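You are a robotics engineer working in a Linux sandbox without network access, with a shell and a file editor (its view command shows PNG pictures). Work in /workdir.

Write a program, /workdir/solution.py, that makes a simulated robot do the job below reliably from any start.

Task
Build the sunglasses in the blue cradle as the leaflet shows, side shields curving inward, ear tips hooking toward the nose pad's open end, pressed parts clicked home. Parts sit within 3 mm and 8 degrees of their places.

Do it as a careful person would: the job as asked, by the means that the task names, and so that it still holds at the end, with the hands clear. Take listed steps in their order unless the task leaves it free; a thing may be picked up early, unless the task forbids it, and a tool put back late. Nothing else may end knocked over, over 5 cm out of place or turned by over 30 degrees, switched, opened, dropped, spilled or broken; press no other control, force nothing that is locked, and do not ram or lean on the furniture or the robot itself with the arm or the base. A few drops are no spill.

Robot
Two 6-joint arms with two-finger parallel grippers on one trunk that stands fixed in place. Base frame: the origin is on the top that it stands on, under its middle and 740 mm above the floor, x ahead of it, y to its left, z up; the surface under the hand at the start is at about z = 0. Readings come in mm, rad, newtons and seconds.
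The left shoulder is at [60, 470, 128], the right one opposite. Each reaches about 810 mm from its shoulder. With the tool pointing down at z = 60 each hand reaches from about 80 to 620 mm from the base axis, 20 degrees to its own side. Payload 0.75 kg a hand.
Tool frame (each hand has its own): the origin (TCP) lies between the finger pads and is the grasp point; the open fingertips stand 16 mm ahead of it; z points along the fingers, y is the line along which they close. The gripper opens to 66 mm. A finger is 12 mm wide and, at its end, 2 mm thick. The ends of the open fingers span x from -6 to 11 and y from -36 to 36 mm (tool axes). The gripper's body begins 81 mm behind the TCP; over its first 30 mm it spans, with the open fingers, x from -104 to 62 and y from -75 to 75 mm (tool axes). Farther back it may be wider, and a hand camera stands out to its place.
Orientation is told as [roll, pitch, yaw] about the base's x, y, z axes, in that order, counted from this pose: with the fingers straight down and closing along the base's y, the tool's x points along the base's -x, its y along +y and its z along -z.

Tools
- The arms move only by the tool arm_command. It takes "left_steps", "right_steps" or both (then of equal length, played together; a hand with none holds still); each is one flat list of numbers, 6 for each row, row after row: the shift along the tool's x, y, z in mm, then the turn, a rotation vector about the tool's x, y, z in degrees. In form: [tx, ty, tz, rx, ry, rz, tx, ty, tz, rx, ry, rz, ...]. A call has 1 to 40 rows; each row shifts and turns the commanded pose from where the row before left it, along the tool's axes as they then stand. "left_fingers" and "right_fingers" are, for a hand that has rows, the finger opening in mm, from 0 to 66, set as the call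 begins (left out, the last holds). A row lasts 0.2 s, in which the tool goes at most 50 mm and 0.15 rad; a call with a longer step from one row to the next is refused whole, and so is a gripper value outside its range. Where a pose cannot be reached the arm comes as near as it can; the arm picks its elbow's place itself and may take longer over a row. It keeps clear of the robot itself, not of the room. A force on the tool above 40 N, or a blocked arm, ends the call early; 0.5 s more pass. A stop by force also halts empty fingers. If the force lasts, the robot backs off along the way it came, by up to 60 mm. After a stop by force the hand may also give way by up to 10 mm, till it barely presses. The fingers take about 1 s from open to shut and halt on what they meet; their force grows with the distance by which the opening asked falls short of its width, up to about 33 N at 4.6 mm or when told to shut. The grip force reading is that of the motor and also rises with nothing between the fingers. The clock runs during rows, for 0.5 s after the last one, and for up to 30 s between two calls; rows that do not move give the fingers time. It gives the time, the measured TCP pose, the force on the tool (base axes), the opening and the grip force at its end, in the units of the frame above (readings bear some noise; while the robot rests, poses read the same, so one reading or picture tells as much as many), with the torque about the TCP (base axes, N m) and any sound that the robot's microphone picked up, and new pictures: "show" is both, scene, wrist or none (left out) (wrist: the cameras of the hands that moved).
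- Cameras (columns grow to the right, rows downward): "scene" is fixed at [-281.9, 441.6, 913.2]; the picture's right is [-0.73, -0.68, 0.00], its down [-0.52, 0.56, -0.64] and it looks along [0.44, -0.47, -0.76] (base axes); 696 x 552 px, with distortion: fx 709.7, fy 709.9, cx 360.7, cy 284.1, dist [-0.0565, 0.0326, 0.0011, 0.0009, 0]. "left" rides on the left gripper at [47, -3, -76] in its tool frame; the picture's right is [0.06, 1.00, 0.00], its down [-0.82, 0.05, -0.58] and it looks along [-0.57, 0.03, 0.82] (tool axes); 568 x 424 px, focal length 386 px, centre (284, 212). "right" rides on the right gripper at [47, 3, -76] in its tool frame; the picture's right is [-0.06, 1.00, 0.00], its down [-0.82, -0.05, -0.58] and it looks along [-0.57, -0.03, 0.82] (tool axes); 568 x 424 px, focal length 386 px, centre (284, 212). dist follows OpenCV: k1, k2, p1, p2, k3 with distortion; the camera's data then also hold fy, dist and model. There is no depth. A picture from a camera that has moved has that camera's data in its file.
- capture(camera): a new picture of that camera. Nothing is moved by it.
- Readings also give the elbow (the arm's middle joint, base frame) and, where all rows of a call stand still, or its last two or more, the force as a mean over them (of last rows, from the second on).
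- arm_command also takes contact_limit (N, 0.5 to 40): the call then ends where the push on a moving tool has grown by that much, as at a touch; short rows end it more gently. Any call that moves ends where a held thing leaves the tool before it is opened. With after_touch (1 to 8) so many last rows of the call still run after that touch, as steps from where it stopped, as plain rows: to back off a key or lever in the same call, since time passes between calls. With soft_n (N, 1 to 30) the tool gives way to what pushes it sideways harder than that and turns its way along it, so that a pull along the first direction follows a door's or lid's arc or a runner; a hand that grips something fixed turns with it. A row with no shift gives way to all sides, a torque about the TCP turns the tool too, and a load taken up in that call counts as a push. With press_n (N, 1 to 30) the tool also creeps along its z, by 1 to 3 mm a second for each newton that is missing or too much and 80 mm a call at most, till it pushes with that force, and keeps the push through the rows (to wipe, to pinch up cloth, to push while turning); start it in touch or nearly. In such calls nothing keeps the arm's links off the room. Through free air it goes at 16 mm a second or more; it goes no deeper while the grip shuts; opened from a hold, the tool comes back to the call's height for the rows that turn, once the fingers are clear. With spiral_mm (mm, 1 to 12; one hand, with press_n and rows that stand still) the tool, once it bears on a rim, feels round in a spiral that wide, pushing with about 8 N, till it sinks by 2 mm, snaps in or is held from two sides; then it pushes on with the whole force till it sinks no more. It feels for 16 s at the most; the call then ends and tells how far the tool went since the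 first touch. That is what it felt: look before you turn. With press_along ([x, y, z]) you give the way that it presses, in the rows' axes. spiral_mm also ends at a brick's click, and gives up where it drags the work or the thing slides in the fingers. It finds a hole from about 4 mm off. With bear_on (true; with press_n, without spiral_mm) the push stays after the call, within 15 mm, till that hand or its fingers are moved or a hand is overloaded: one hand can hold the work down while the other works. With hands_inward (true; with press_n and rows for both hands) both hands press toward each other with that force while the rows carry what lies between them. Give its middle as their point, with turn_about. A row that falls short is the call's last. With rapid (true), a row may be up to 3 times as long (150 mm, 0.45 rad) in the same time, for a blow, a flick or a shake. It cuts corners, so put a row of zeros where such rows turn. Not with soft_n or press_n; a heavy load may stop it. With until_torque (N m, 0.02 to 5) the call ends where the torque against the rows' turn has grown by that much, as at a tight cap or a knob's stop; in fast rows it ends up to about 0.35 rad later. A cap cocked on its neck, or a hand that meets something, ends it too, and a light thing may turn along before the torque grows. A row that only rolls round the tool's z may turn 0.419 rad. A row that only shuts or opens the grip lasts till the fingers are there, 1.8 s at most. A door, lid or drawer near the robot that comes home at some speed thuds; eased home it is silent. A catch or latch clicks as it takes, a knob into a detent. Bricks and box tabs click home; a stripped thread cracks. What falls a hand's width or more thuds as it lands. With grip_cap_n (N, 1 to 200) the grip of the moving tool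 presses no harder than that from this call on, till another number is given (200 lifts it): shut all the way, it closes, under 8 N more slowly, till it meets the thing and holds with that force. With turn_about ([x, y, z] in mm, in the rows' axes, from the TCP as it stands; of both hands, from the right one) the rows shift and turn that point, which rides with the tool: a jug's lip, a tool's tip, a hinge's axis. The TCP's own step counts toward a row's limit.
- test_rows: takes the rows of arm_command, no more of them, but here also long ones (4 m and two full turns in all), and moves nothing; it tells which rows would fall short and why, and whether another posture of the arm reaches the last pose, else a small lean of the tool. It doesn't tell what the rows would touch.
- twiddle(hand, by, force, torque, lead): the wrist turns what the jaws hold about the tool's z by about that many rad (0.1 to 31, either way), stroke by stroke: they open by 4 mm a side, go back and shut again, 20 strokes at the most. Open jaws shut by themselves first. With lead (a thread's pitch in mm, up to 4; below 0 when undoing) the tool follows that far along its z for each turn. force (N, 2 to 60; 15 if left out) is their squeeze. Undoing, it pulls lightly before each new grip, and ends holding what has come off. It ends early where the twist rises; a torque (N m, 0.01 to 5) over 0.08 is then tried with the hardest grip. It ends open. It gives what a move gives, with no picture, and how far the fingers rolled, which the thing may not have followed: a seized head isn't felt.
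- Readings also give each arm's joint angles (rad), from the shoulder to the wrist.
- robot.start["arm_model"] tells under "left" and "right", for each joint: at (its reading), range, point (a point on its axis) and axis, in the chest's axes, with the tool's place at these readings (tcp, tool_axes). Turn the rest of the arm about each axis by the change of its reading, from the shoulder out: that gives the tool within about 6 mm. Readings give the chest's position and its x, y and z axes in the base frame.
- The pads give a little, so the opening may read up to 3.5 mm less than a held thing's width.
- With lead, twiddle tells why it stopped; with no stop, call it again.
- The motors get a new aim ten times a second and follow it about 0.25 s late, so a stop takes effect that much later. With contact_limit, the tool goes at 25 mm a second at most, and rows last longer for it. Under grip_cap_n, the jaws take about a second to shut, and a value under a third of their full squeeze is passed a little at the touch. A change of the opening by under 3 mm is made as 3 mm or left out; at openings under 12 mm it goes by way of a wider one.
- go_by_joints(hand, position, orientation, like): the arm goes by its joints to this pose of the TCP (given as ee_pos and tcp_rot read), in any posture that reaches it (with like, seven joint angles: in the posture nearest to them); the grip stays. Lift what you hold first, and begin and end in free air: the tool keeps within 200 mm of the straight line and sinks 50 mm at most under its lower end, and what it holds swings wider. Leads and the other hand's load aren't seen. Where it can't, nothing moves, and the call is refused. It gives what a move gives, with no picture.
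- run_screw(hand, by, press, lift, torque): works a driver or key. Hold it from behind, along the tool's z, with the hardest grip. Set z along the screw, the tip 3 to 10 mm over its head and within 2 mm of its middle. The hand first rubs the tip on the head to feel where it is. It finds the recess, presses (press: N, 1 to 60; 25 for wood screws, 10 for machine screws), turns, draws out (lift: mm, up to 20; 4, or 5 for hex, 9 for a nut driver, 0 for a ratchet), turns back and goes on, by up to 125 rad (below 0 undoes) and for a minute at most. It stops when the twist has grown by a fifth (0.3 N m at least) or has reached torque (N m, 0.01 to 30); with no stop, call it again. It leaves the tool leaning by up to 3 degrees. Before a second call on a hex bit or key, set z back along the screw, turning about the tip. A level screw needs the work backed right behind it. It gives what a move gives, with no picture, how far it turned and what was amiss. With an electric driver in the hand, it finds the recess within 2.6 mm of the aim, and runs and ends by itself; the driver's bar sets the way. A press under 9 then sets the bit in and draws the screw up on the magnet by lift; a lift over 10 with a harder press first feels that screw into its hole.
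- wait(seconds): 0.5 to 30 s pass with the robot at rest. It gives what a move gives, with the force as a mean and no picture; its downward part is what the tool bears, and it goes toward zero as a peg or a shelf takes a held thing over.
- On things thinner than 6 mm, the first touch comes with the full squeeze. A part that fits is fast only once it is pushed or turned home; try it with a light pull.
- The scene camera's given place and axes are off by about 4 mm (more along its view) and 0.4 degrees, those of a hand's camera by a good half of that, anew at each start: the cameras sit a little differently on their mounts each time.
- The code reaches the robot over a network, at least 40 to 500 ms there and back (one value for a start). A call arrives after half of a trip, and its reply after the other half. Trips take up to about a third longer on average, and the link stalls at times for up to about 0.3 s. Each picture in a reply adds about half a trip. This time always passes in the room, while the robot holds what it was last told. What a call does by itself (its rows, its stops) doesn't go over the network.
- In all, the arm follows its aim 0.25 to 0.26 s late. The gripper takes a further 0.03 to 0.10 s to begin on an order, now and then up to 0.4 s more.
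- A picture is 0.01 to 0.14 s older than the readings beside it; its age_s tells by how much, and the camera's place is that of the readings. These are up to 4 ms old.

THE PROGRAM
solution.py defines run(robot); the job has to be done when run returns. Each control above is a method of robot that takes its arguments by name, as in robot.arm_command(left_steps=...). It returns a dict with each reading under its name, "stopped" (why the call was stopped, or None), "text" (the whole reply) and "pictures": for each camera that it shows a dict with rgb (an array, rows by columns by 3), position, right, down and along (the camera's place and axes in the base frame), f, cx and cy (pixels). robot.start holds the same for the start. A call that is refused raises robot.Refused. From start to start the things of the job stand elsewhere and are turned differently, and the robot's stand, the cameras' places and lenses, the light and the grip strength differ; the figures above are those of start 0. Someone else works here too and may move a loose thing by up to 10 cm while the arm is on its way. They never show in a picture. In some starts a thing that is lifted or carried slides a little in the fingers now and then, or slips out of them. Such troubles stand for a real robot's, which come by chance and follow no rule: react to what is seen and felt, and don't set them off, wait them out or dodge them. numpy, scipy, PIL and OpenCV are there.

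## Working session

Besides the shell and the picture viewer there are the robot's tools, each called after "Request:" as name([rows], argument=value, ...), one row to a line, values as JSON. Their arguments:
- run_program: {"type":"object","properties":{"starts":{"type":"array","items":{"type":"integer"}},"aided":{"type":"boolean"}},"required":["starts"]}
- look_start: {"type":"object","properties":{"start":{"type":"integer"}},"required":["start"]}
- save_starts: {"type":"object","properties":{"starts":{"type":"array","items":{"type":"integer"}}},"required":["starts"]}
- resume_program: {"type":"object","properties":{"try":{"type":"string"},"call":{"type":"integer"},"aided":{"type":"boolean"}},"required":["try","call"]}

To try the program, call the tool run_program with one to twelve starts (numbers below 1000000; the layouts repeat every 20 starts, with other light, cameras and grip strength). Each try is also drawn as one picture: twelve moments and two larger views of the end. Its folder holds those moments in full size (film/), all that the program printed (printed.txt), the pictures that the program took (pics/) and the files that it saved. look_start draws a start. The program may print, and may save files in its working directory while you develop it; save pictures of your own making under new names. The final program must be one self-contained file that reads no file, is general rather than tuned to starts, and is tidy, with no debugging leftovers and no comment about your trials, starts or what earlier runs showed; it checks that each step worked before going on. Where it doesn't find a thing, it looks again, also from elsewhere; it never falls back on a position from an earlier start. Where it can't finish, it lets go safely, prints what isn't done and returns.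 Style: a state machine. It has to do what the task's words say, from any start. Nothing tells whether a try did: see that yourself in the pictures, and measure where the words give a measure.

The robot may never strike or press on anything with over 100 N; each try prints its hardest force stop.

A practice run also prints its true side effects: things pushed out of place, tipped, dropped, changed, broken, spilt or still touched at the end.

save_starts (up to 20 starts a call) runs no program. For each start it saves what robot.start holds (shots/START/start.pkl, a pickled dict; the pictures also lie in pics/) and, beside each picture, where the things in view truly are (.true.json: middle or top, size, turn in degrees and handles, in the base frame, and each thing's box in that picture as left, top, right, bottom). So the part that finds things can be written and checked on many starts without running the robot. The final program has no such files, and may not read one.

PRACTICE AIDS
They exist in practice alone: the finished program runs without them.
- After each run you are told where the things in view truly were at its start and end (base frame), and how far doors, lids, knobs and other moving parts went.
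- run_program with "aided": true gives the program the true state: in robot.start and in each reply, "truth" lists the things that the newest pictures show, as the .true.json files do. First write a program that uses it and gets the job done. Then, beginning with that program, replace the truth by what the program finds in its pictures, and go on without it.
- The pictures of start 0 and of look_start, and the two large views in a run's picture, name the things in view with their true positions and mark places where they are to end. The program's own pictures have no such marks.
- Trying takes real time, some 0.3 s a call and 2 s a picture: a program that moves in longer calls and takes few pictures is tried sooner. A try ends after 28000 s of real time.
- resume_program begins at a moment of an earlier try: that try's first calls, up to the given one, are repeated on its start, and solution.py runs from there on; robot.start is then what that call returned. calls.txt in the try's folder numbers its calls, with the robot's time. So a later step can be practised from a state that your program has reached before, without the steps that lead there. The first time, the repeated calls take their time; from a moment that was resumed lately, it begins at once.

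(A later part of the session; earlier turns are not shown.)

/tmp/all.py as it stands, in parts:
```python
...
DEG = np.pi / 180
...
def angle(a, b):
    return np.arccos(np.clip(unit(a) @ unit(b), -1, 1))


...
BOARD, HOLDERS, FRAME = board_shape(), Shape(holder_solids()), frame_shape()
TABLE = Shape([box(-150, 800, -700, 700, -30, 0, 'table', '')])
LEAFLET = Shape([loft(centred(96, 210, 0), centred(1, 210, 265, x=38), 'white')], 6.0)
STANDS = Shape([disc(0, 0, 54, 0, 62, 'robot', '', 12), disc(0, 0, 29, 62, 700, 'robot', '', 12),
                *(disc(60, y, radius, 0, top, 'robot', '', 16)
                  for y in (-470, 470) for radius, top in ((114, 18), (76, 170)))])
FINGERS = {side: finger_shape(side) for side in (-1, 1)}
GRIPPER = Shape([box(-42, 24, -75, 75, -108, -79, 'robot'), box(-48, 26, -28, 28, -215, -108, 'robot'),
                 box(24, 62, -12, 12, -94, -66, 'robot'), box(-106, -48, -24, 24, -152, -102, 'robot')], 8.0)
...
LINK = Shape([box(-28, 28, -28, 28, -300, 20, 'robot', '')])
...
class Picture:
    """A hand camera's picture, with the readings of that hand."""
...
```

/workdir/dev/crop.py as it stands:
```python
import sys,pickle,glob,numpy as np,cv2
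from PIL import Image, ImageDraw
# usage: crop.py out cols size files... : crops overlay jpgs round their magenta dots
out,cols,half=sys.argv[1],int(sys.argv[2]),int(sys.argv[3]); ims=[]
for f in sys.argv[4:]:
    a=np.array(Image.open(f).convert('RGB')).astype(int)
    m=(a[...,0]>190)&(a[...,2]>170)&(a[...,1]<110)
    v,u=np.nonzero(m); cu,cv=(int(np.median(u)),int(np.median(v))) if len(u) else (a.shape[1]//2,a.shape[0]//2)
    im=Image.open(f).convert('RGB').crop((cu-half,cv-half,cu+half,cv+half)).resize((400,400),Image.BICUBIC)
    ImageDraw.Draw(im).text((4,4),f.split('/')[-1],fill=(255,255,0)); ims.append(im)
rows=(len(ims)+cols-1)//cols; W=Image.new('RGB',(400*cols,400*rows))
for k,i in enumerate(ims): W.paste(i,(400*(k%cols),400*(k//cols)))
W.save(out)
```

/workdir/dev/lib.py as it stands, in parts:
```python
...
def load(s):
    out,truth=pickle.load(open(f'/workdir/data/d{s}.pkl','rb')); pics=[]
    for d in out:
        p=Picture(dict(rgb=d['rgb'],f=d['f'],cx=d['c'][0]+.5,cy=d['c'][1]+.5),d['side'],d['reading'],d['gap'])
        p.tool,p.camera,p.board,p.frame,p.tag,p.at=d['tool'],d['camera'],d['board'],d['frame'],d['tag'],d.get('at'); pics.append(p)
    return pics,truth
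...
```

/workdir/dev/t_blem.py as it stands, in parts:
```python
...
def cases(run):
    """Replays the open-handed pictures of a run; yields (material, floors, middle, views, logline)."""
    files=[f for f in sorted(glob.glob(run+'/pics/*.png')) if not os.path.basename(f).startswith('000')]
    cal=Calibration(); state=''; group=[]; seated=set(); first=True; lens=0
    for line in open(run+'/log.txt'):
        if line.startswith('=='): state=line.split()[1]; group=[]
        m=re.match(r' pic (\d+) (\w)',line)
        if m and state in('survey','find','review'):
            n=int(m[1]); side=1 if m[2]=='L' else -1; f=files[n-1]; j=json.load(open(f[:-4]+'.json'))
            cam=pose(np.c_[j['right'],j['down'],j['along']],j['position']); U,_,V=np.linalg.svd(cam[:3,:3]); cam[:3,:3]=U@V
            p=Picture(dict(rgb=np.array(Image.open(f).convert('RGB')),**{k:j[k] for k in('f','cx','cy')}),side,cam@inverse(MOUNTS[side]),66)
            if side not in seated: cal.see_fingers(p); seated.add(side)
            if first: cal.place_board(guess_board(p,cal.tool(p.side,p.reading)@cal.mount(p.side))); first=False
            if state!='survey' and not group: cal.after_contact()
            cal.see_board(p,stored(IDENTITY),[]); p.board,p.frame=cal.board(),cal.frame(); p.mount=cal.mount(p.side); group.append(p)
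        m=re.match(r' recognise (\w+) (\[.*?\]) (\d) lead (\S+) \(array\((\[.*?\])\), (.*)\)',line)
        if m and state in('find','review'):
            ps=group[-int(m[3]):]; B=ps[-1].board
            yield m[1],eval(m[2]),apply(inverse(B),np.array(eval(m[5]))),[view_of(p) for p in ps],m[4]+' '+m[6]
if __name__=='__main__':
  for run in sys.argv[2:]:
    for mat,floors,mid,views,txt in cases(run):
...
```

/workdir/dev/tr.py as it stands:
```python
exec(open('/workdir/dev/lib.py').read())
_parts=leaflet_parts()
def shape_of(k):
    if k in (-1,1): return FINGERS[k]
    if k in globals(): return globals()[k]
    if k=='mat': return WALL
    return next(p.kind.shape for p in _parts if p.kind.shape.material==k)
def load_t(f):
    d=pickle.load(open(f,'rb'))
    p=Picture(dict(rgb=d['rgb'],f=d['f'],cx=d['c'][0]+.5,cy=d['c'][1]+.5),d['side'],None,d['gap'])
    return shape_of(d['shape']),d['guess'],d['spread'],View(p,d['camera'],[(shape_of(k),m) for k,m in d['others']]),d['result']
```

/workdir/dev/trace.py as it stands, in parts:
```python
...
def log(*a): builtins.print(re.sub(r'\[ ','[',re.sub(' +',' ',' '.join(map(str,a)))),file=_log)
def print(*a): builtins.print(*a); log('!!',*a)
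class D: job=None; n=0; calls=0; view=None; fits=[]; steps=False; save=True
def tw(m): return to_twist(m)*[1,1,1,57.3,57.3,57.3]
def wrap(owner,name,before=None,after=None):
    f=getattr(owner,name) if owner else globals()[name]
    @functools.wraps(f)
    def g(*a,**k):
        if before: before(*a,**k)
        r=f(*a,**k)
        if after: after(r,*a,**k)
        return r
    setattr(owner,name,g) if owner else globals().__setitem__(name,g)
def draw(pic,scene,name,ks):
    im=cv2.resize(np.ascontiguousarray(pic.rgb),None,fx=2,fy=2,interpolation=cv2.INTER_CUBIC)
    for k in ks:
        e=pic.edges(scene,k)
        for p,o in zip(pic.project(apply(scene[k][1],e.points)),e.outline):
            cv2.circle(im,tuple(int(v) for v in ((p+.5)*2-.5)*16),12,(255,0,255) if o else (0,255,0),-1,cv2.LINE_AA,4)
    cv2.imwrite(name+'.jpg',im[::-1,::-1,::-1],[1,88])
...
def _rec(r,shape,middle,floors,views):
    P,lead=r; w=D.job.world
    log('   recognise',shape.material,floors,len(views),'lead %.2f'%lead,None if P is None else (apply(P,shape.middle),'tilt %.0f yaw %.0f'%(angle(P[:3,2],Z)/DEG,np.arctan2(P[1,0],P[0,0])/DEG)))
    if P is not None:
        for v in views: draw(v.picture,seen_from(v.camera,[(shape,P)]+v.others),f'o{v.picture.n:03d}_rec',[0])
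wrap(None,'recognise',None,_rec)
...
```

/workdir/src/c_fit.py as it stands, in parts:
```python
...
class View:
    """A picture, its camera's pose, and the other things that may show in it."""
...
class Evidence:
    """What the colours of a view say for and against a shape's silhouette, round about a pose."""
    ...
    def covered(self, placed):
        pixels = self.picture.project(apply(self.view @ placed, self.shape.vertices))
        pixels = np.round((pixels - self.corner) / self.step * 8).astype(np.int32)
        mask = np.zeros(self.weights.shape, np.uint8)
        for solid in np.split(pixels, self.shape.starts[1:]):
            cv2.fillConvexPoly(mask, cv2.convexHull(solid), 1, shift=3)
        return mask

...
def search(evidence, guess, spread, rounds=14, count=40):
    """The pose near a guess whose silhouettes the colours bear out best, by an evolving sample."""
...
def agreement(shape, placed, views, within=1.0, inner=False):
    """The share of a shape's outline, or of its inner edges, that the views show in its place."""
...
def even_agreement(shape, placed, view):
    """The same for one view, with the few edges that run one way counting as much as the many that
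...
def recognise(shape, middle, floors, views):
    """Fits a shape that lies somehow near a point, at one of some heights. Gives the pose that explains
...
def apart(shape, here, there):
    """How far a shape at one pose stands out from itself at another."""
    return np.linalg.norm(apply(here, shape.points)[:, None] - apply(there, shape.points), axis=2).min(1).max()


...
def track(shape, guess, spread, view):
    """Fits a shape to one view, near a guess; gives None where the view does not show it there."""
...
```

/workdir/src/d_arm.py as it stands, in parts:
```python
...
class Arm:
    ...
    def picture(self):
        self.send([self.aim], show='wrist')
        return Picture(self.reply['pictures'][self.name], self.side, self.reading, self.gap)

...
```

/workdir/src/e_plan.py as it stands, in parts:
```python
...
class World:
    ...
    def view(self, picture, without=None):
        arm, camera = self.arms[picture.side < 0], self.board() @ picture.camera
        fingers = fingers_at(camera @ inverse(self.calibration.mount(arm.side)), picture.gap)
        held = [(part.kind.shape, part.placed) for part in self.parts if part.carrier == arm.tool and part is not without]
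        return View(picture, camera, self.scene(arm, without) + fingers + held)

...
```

```bash
cd /workdir && cat > dev/rests.py <<'EOF'
import glob,re,sys
for f in sorted(sum([glob.glob(f'runs/{p}_start*/log.txt') for p in sys.argv[1:]],[])):
    plan=None; wait=False; out=[]; last=None
    for l in open(f):
        m=re.search(r'plan (\w+) pinch \[.*\] (\S+) tilt (\S+) cost',l)
        if m: plan=f'{m[1][0]}{m[2]} {m[3]}'
        if l.startswith('== set_down') and 'shield' in l: wait=True; last=None; p=plan
        m=re.search(r"recognise black .* (\d) lead (\S+) (?:None|.*'tilt (\d+))",l)
        if m and wait: last=f'{m[3]}({m[1]})'
        if l.startswith(('== choose','== recover')) and wait: out.append(f'{p} => {last}'); wait=False
    if out: print(f[5:-8],' | '.join(out))
EOF
python3 dev/rests.py '03[0-9]' '04[0-9]'
```

```text
032_start22 r18.5 47>46 => 0(2)
032_start29 r49 20>46 => 0(2)
032_start30 r49 31>30 => 0(2)
032_start36 r49 40>38 => 1(2)
032_start37 l49 20>46 => 0(2)
034_start106 l49 40>38 => 1(2) | r49 0>0 => 91(2) | r49 21>46 => 0(2)
034_start117 l49 20>46 => 1(2)
034_start119 l49 20>46 => 1(2)
037_start122 r18.5 48>48 => 0(2)
037_start123 r49 11>10 => 1(2)
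037_start129 r49 20>46 => 1(2)
037_start130 r49 31>30 => 0(2)
037_start136 r49 40>38 => 0(2)
037_start137 l49 20>46 => 0(2)
041_start1 l49 26>10 => 90(2) | l49 40>38 => 1(2)
042_start109 r49 20>46 => 1(2)
042_start122 r18.5 47>46 => 0(2)
042_start126 l49 40>38 => 2(2) | r49 0>0 => 91(2) | r49 21>46 => 0(2)
042_start157 l49 20>46 => 0(2)
047_start202 r18.5 47>46 => 0(2)
047_start206 l49 40>38 => 0(2) | r49 0>0 => 91(2) | r49 21>46 => 100(5) | r49 3>3 => 5(2)
047_start210 r49 31>30 => 0(2)
047_start216 r49 41>38 => 13(2)
047_start217 l49 20>46 => 117(2) | l18.5 47>51 => 118(2) | l18.5 48>46 => 0(2)
047_start219 l49 21>46 => 1(2)
```

```bash
cd /workdir/runs/047_start206 && ls o08[2-8]* ; python3 ../../dev/crop.py /tmp/m.png 4 110 o081_1black.jpg o083_1black.jpg o084_rec.jpg o085_rec.jpg o086_rec.jpg o087_rec.jpg o088_rec.jpg o090_1black.jpg; awk '/== set_down \[right shield/{n++} n==2' log.txt | cut -c1-260 | head -10
```

```text
o082_1black.jpg
o083_1black.jpg
o084_rec.jpg
o085_rec.jpg
o086_rec.jpg
o087_rec.jpg
o088_rec.jpg
== set_down [right shield] t=870 call=570 cpu=75 wall=20:53:57
 lower left 2.2 err [-0.3 0.27] rot [-0.25 0.2 0.16] n 5 F [0.8 0.4 3.9] gap 47.9
 pic 83 R True [(0, 0.97, 66)] board [196.49 18.6 ] -0.6 frame [0.15 -0.27 -0.29]
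 track black moved [0.13 0. -0.3 ] [0.09 -0.2 0.29] at [-27.51 -169.65 27.14] out 0.93/0.95 filled 0.96
 lower left -0.8 err [-0.16 -0.3 ] rot [0.18 0.59 0.15] n 11 F [-2.2 4. 9.1] gap 47.9
 grip 66 -> 65.9
 rise 170 n 14 worst [0.85 1.81] gap 65.9
== review [right shield] t=907 call=602 cpu=75 wall=20:54:45
 grip 66 -> 65.9
 travel right to [170. -211. 147.] err [0.5 3.2 5.4]
```

View /tmp/m.png

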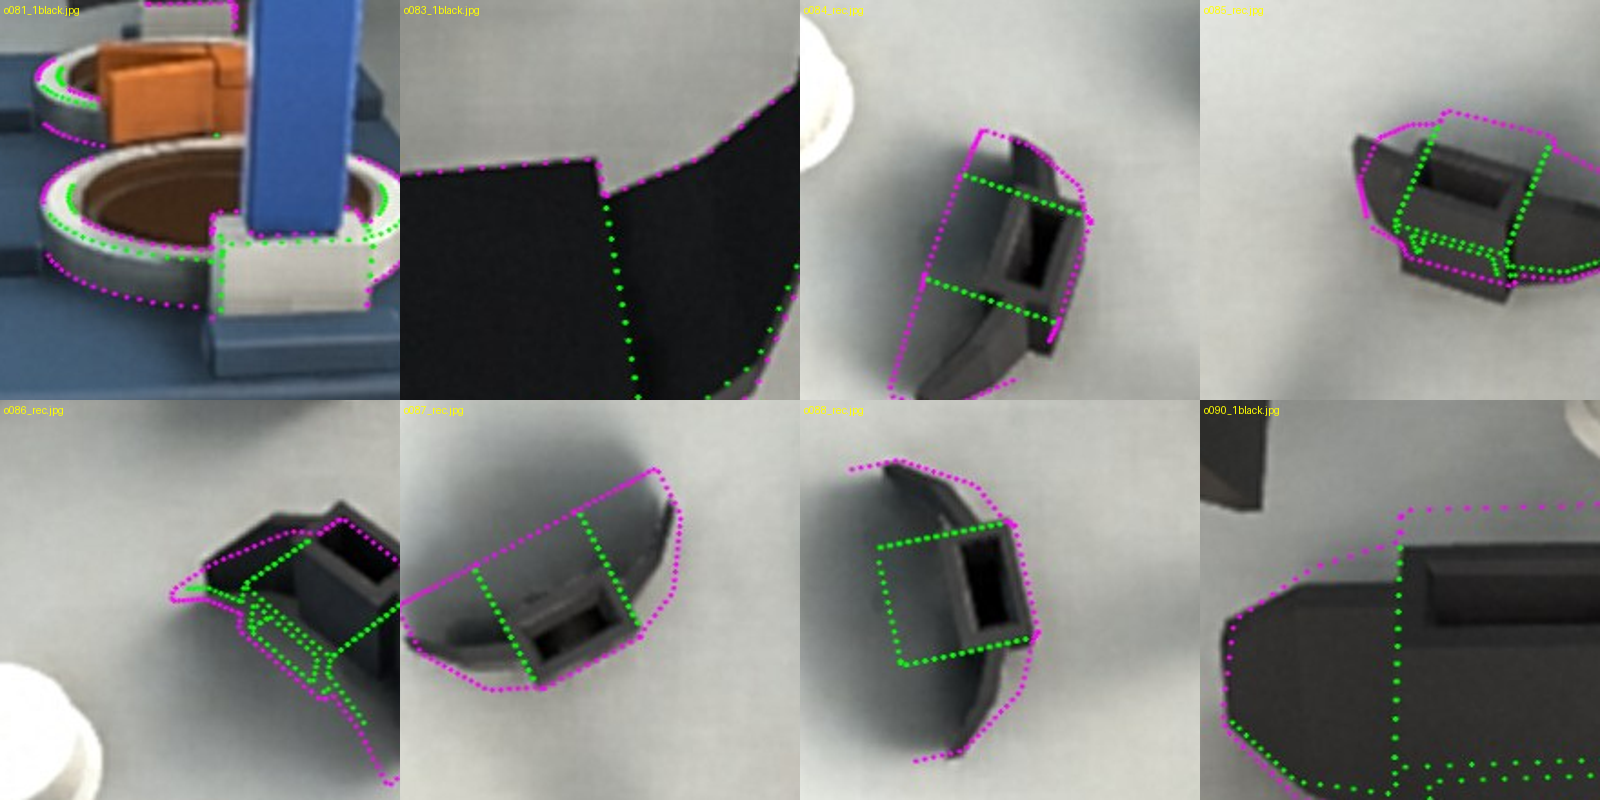

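```bash
cd /workdir && cat > dev/mk_rec.py <<'EOF'
import sys
exec(open('/workdir/dev/t_blem.py').read().split("if __name__")[0])
def key(s):
    for n in 'BOARD FRAME TABLE LEAFLET STANDS GRIPPER LINK'.split():
        if s is globals()[n]: return n
    for k in (-1,1):
        if s is FINGERS[k]: return k
    return s.material
for run in sys.argv[1:]:
    for k,(mat,floors,mid,views,txt) in enumerate(cases(run)):
        if len(views)==2 or (len(views)==3 and not made):
            made=True
            if all(v.picture.shows_board for v in views):
                pickle.dump((mat,floors,mid,txt,[dict(rgb=v.picture.rgb,f=v.picture.focal,c=v.picture.centre,side=v.picture.side,camera=v.camera,others=[(key(s),m) for s,m in v.others]) for v in views[:2]]),open(f'data/rec/{run[5:]}_{k}.pkl','wb'))
        else: made=False
EOF
sed -i "s/lead (\\\\S+) \\\\(array\\\\((\\\\\[.\*?\\\\\])\\\\), (.\*)\\\\)',line)/lead (\\\\S+) \\\\(array\\\\((\\\\[.*?\\\\])\\\\), (.*)\\\\)',line)/" dev/t_blem.py; mkdir -p data/rec; sed -i 's/^for run in sys.argv\[1:\]:/for run in sys.argv[1:]:\n    made=False/; s/if len(views)==2 or (len(views)==3 and not made):/if len(views)==2: made=False\n        if not made:/; s/^        else: made=False//' dev/mk_rec.py; sed -i 's/^        if not made:/        if not made or len(views)==2:/' dev/mk_rec.py
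python3 - <<'EOF'
s=open('/workdir/dev/mk_rec.py').read()
a=s.index("for run in sys.argv")
s=s[:a]+'''for run in sys.argv[1:]:
    before=99
    for k,(mat,floors,mid,views,txt) in enumerate(cases(run)):
        if len(views)<=before and all(v.picture.shows_board for v in views):
            pickle.dump((mat,floors,mid,txt,[dict(rgb=v.picture.rgb,f=v.picture.focal,c=v.picture.centre,side=v.picture.side,camera=v.camera,others=[(key(s),m) for s,m in v.others]) for v in views[:2]]),open(f'data/rec/{run[5:]}_{k}.pkl','wb'))
        before=len(views)
'''
open('/workdir/dev/mk_rec.py','w').write(s)
EOF
(timeout 560 python3 dev/mk_rec.py runs/047_* runs/046_* & timeout 560 python3 dev/mk_rec.py runs/042_* runs/037_*; wait) 2>&1 | tail -5; ls data/rec | wc -l; du -sh data/rec
```

```text
208
288M	data/rec
```

```bash
cd /workdir && cat > dev/t_rec2.py <<'EOF'
import os; os.environ['OMP_NUM_THREADS']=os.environ['OPENBLAS_NUM_THREADS']='1'
exec(open('/workdir/dev/tr.py').read())
cv2.setNumThreads(1)
def case(f):
    mat,floors,mid,txt,vs=pickle.load(open(f,'rb'))
    views=[View(Picture(dict(rgb=d['rgb'],f=d['f'],cx=d['c'][0]+.5,cy=d['c'][1]+.5),d['side'],None,66),d['camera'],[(shape_of(k),m) for k,m in d['others']]) for d in vs]
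    return shape_of(mat),floors,mid,txt,views
if __name__=='__main__':
    tag,part,seed=sys.argv[1],int(sys.argv[2]),int(sys.argv[3])
    if os.path.exists(f'/tmp/var_{tag}.py'): exec(open(f'/tmp/var_{tag}.py').read())
    out={}
    for k,f in list(enumerate(sorted(glob.glob('data/rec/*.pkl'))))[part::2]:
        sh,floors,mid,txt,views=case(f); t0=time.process_time()
        P,lead=recognise(sh,mid+np.random.default_rng(k+1000*seed).normal(0,2.5,3),floors,views)
        out[f[9:-4]]=(sh.material,P,lead,0 if P is None else agreement(sh,P,views,1.5),time.process_time()-t0)
    pickle.dump(out,open(f'/tmp/rec_{tag}_{seed}_{part}.pkl','wb'))
EOF
cat > dev/cmp_rec.py <<'EOF'
exec(open('/workdir/dev/tr.py').read())
R={}
for f in glob.glob('/tmp/rec_*.pkl'):
    _,tag,seed,part=f[:-4].split('_'); R.setdefault((tag,seed),{}).update(pickle.load(open(f,'rb')))
names=sorted(next(iter(R.values()))); best={n:max((r[n] for r in R.values() if n in r),key=lambda e:e[3]) for n in names}
print('weak truth',[(n,round(best[n][3],2)) for n in names if best[n][3]<.65])
for key in sorted(R):
    r=R[key]; bad=[f'{n}:{r[n][0][:3]} '+('None' if r[n][1] is None else 'a%.2f l%.2f'%(r[n][3],r[n][2]))+'/%.2f'%best[n][3] for n in names if n in r and best[n][3]>=.65 and (r[n][1] is None or apart(shape_of(r[n][0]),r[n][1],best[n][1])>3.5)]
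    print(key,'t %.1f'%np.mean([e[4] for e in r.values()]),'unsure',sum(e[2]<=.12 for e in r.values()),'bad',len(bad),bad)
EOF
cat > dev/rec.sh <<'EOF'
(timeout 570 python3 dev/t_rec2.py $1 0 $2 & timeout 570 python3 dev/t_rec2.py $1 1 $2; wait); python3 dev/cmp_rec.py
EOF
rm -f /tmp/rec_*.pkl; time sh dev/rec.sh v0 0
```

```text
weak truth [('037_start128_0', np.float64(0.6)), ('037_start137_0', np.float64(0.64)), ('042_start138_3', 0), ('042_start157_0', np.float64(0.65)), ('046_start15_4', np.float64(0.64)), ('046_start16_3', np.float64(0.33)), ('046_start3_11', np.float64(0.57)), ('046_start3_4', np.float64(0.57)), ('046_start3_9', np.float64(0.58)), ('047_start216_0', np.float64(0.63)), ('047_start217_0', np.float64(0.64)), ('047_start217_4', np.float64(0.65))]
('v0', '0') t 1.9 unsure 6 bad 0 []
real	3m26.457s
user	6m42.669s
sys	0m2.088s
```

```bash
cd /workdir && ls data/rec | grep 047_start206; cat > /tmp/var_v2.py <<'EOF'
_ei=Evidence.__init__
def _i(self,view,shape,placed,slack):
    _ei(self,view,shape,placed,slack)
    steps=cv2.morphologyEx(view.picture.smooth, cv2.MORPH_GRADIENT, np.ones((3, 3))).max(2)
    sharp=cv2.GaussianBlur(np.clip((steps-0.5)/1.0,0,1),(0,0),1.0)
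    h,w=self.weights.shape
    self.sharp=np.ascontiguousarray(sharp[self.corner[1]::self.step,self.corner[0]::self.step][:h,:w])
def _s(self,placed):
    m=self.covered(placed); o=cv2.morphologyEx(m,cv2.MORPH_GRADIENT,np.ones((2,2),np.uint8))
    return self.unit*float(np.vdot(self.weights,m))+20*cv2.mean(self.sharp,o)[0]
Evidence.__init__=_i; Evidence.score=_s
EOF
sh dev/rec.sh v0 1 >/dev/null; sh dev/rec.sh v2 1
```

```text
047_start206_0.pkl
047_start206_1.pkl
047_start206_2.pkl
weak truth [('037_start128_0', np.float64(0.6)), ('037_start137_0', np.float64(0.65)), ('042_start138_3', 0), ('042_start157_0', np.float64(0.65)), ('046_start15_4', np.float64(0.64)), ('046_start16_3', np.float64(0.34)), ('046_start3_9', np.float64(0.58)), ('047_start216_0', np.float64(0.63)), ('047_start217_0', np.float64(0.64))]
('v0', '0') t 1.9 unsure 6 bad 3 ['046_start3_11:red a0.57 l0.13/0.88', '046_start3_4:red a0.57 l0.33/0.70', '047_start217_4:bla a0.65 l0.56/0.99']
('v0', '1') t 1.9 unsure 6 bad 4 ['037_start123_2:bla a0.46 l0.42/0.97', '046_start3_11:red a0.71 l0.18/0.88', '046_start9_9:red a0.90 l0.52/0.95', '047_start217_4:bla a0.68 l0.55/0.99']
('v2', '1') t 2.4 unsure 3 bad 1 ['046_start3_4:red a0.52 l0.34/0.70']
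```

```bash
cd /workdir && python3 - <<'EOF'
s=open('/workdir/dev/mk_rec.py').read()
s=s.replace("before=99","before=None").replace("if len(views)<=before and","if views[0].picture is not before and").replace("before=len(views)","before=views[0].picture")
open('/workdir/dev/mk_rec.py','w').write(s)
s=open('/workdir/dev/trace.py').read()
s=s.replace("""    if P is not None:
        for v in views: draw(""","""    if len(views)==2: pickle.dump((shape.material,floors,middle,'',[dict(rgb=v.picture.rgb,f=v.picture.focal,c=v.picture.centre,side=v.picture.side,camera=v.camera,others=[(key(s),m) for s,m in v.others]) for v in views]),open(f'r{D.n:03d}.pkl','wb'))
    if P is not None:
        for v in views: draw(""")
open('/workdir/dev/trace.py','w').write(s)
EOF
(timeout 560 python3 dev/mk_rec.py runs/047_* runs/046_* & timeout 560 python3 dev/mk_rec.py runs/042_* runs/037_*; wait) 2>&1 | tail -5; ls data/rec | wc -l;  ls data/rec | grep 047_start206
cat > /tmp/one.py <<'EOF'
exec(open('/workdir/dev/t_rec2.py').read().split("if __name__")[0])
tag=sys.argv[1]
if os.path.exists(f'/tmp/var_{tag}.py'): exec(open(f'/tmp/var_{tag}.py').read())
for n in sys.argv[2:]:
    sh,floors,mid,txt,views=case(f'data/rec/{n}.pkl'); out=[]
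    for k in range(6):
        P,lead=recognise(sh,mid+np.random.default_rng(k).normal(0,2.5,3),floors,views)
        out.append('None' if P is None else 't%.0f a%.2f l%.2f'%(angle(P[:3,2],Z)/DEG,agreement(sh,P,views,1.5),lead))
    print(tag,n,' | '.join(out),flush=True)
EOF

```

```text
208
047_start206_0.pkl
047_start206_1.pkl
047_start206_2.pkl
```

```bash
cd /workdir && cat > /tmp/q.py <<'EOF'
import sys
exec(open('/workdir/dev/t_blem.py').read().split("if __name__")[0])
for mat,floors,mid,views,txt in cases('runs/047_start206'): print(mat,txt,[v.picture.shows_board for v in views],mid)
EOF
python3 /tmp/q.py; ls runs/047_start206/pics/*.png | wc -l; grep -c ' pic ' runs/047_start206/log.txt; ls runs/047_start206/pics/*.png | sed -n '60,70p' | tr '\n' ' '
```

```text
orange 0.22 'tilt 33 yaw -163' [True, True] [ 83.19 159.19  12.99]
black 0.54 'tilt 90 yaw -51' [True, True] [-140.47  229.33   10.18]
black 0.79 'tilt 90 yaw -38' [True, True] [-126.59 -280.52    9.6 ]
black 0.85 'tilt 0 yaw 90' [False, False] [-18.85 169.94  19.84]
black 1.00 'tilt 91 yaw -0' [False, False] [ -27.83 -169.03   17.67]
black 0.02 'tilt 102 yaw -110' [False, False, False] [ -32.63 -166.59   17.79]
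black 0.07 'tilt 100 yaw -108' [False, False, False, True] [ -26.95 -159.38   18.53]
black 0.00 'tilt 100 yaw -109' [False, False, False, True, False] [ -27.36 -159.64   17.94]
black 0.62 'tilt 5 yaw 102' [False, False] [ -23.91 -164.34   19.93]
137
134
runs/047_start206/pics/260_left.png runs/047_start206/pics/263_left.png runs/047_start206/pics/289_left.png runs/047_start206/pics/298_left.png runs/047_start206/pics/317_left.png runs/047_start206/pics/322_right.png runs/047_start206/pics/331_right.png runs/047_start206/pics/338_right.png runs/047_start206/pics/347_right.png runs/047_start206/pics/352_right.png runs/047_start206/pics/354_right.png 
```

```bash
cd /workdir && sed -i "s/for f in sorted(glob.glob(run+'\/pics\/\*.png'))/for f in sorted(glob.glob(run+'\/pics\/*.png'),key=lambda f:int(os.path.basename(f).split('_')[0]))/" dev/t_blem.py && python3 dev/mk_rec.py runs/047_start206 runs/042_start126 && ls data/rec | grep 047_start206 && (python3 /tmp/one.py v0 047_start206_5 047_start217_4 037_start123_2 046_start3_4 046_start3_11 046_start16_3 & python3 /tmp/one.py v2 047_start206_5 047_start217_4 037_start123_2 046_start3_4 046_start3_11 046_start16_3; wait) | sort
```

```text
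047_start206_0.pkl
047_start206_1.pkl
047_start206_2.pkl
047_start206_3.pkl
047_start206_4.pkl
047_start206_5.pkl
047_start206_8.pkl
v0 037_start123_2 None | None | None | None | t0 a0.97 l0.80 | None
v0 046_start16_3 t93 a0.32 l1.19 | t93 a0.35 l1.14 | t93 a0.34 l1.21 | t93 a0.35 l1.18 | t93 a0.34 l1.28 | t93 a0.34 l1.23
v0 046_start3_11 t91 a0.72 l0.26 | t91 a0.72 l0.29 | t91 a0.74 l0.29 | t90 a0.73 l0.41 | t91 a0.71 l0.78 | t90 a0.72 l0.22
v0 046_start3_4 t90 a0.67 l0.40 | t90 a0.71 l0.87 | t89 a0.69 l0.23 | t91 a0.54 l0.52 | t88 a0.72 l0.23 | t90 a0.60 l0.49
v0 047_start206_5 t14 a0.76 l0.32 | None | None | None | t21 a0.76 l0.33 | None
v0 047_start217_4 t6 a0.82 l0.56 | t0 a0.99 l0.82 | t11 a0.76 l0.58 | t0 a0.99 l0.58 | t0 a0.99 l0.51 | t0 a0.99 l1.12
v2 037_start123_2 t0 a0.97 l1.01 | t0 a0.97 l1.08 | t0 a0.97 l1.09 | t0 a0.97 l1.04 | t0 a0.97 l1.10 | t0 a0.97 l1.06
v2 046_start16_3 t93 a0.33 l0.12 | t93 a0.33 l1.66 | t93 a0.33 l0.14 | t93 a0.32 l1.62 | t93 a0.33 l1.44 | t93 a0.33 l1.37
v2 046_start3_11 t90 a0.90 l0.39 | t90 a0.91 l0.37 | t90 a0.90 l0.38 | t90 a0.91 l0.20 | t90 a0.91 l0.38 | t90 a0.91 l0.36
v2 046_start3_4 t90 a0.52 l0.48 | t90 a0.53 l0.31 | t90 a0.53 l0.25 | t90 a0.55 l0.30 | t90 a0.53 l0.26 | t90 a0.53 l0.29
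v2 047_start206_5 t0 a0.88 l0.57 | t0 a0.88 l0.92 | t0 a0.88 l0.97 | t0 a0.88 l0.49 | t0 a0.88 l0.84 | t0 a0.88 l0.95
v2 047_start217_4 t0 a0.99 l1.12 | t0 a0.99 l1.26 | t0 a0.99 l1.16 | t0 a0.99 l1.24 | t0 a0.99 l1.19 | t0 a0.99 l1.12
```

```bash
cd /workdir && cat > dev/t_track.py <<'EOF'
import os; os.environ['OMP_NUM_THREADS']=os.environ['OPENBLAS_NUM_THREADS']='1'
exec(open('/workdir/dev/tr.py').read())
cv2.setNumThreads(1)
tag,part=sys.argv[1],int(sys.argv[2])
if os.path.exists(f'/tmp/var_{tag}.py'): exec(open(f'/tmp/var_{tag}.py').read())
for f in sorted(glob.glob(sys.argv[3]))[part::2]:
    sh,guess,spread,view,res=load_t(f)
    P=track(sh,guess,spread,view)
    if (P is None)!=(res is None): print(f[5:],sh.material,'was',None if res is None else round(even_agreement(sh,res,view),2),'now',None if P is None else round(even_agreement(sh,P,view),2))
    elif P is not None:
        a,b=even_agreement(sh,res,view),even_agreement(sh,P,view)
        print('D',sh.material,round(apart(sh,res,P),2),round(a,3),round(b,3),f[5:])
EOF
(timeout 570 python3 dev/t_track.py v2 0 'runs/047_*/t*.pkl' > /tmp/t0.txt & timeout 570 python3 dev/t_track.py v2 1 'runs/047_*/t*.pkl' > /tmp/t1.txt; wait); cat /tmp/t0.txt /tmp/t1.txt | grep -v '^D'; python3 - <<'EOF'
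import numpy as np
L=[l.split() for f in('/tmp/t0.txt','/tmp/t1.txt') for l in open(f) if l[0]=='D']
for m in sorted({l[1] for l in L}):
    R=np.array([l[2:5] for l in L if l[1]==m],float); d=R[:,2]-R[:,1]
    print(m,len(R),'mean gain %.3f'%d.mean(),'better',(d>.1).sum(),'worse',(d<-.1).sum(),'moved>1.5',(R[:,0]>1.5).sum())
EOF
```

```text
047_start206/t119_2.pkl red was None now 0.18
047_start214/t097_1.pkl green was 0.2 now None
047_start214/t096_1.pkl green was 0.35 now None
047_start216/t059_1.pkl blue was 0.4 now None
047_start216/t059_3.pkl blue was 0.51 now None
black 265 mean gain 0.001 better 2 worse 0 moved>1.5 6
blue 178 mean gain 0.002 better 2 worse 0 moved>1.5 8
brown 214 mean gain -0.000 better 0 worse 0 moved>1.5 1
green 111 mean gain 0.012 better 7 worse 1 moved>1.5 12
orange 137 mean gain 0.104 better 54 worse 0 moved>1.5 54
red 168 mean gain 0.002 better 0 worse 0 moved>1.5 5
yellow 136 mean gain -0.006 better 3 worse 7 moved>1.5 15
```

```bash
cd /workdir; ls; wc -l src/*.py; cat /tmp/var_v2.py; cat mk.sh
```

```text
__pycache__
data
dev
mk.sh
pics
runs
shots
solution.py
src
src_old
start0
   429 src/a_geometry.py
   339 src/b_vision.py
   366 src/c_fit.py
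   182 src/d_arm.py
   462 src/e_plan.py
   516 src/f_job.py
  2294 total
_ei=Evidence.__init__
def _i(self,view,shape,placed,slack):
    _ei(self,view,shape,placed,slack)
    steps=cv2.morphologyEx(view.picture.smooth, cv2.MORPH_GRADIENT, np.ones((3, 3))).max(2)
    sharp=cv2.GaussianBlur(np.clip((steps-0.5)/1.0,0,1),(0,0),1.0)
    h,w=self.weights.shape
    self.sharp=np.ascontiguousarray(sharp[self.corner[1]::self.step,self.corner[0]::self.step][:h,:w])
def _s(self,placed):
    m=self.covered(placed); o=cv2.morphologyEx(m,cv2.MORPH_GRADIENT,np.ones((2,2),np.uint8))
    return self.unit*float(np.vdot(self.weights,m))+20*cv2.mean(self.sharp,o)[0]
Evidence.__init__=_i; Evidence.score=_s
cd /workdir; cat src/[a-f]_*.py dev/trace.py $1 > solution.py; python3 -m py_compile solution.py
```

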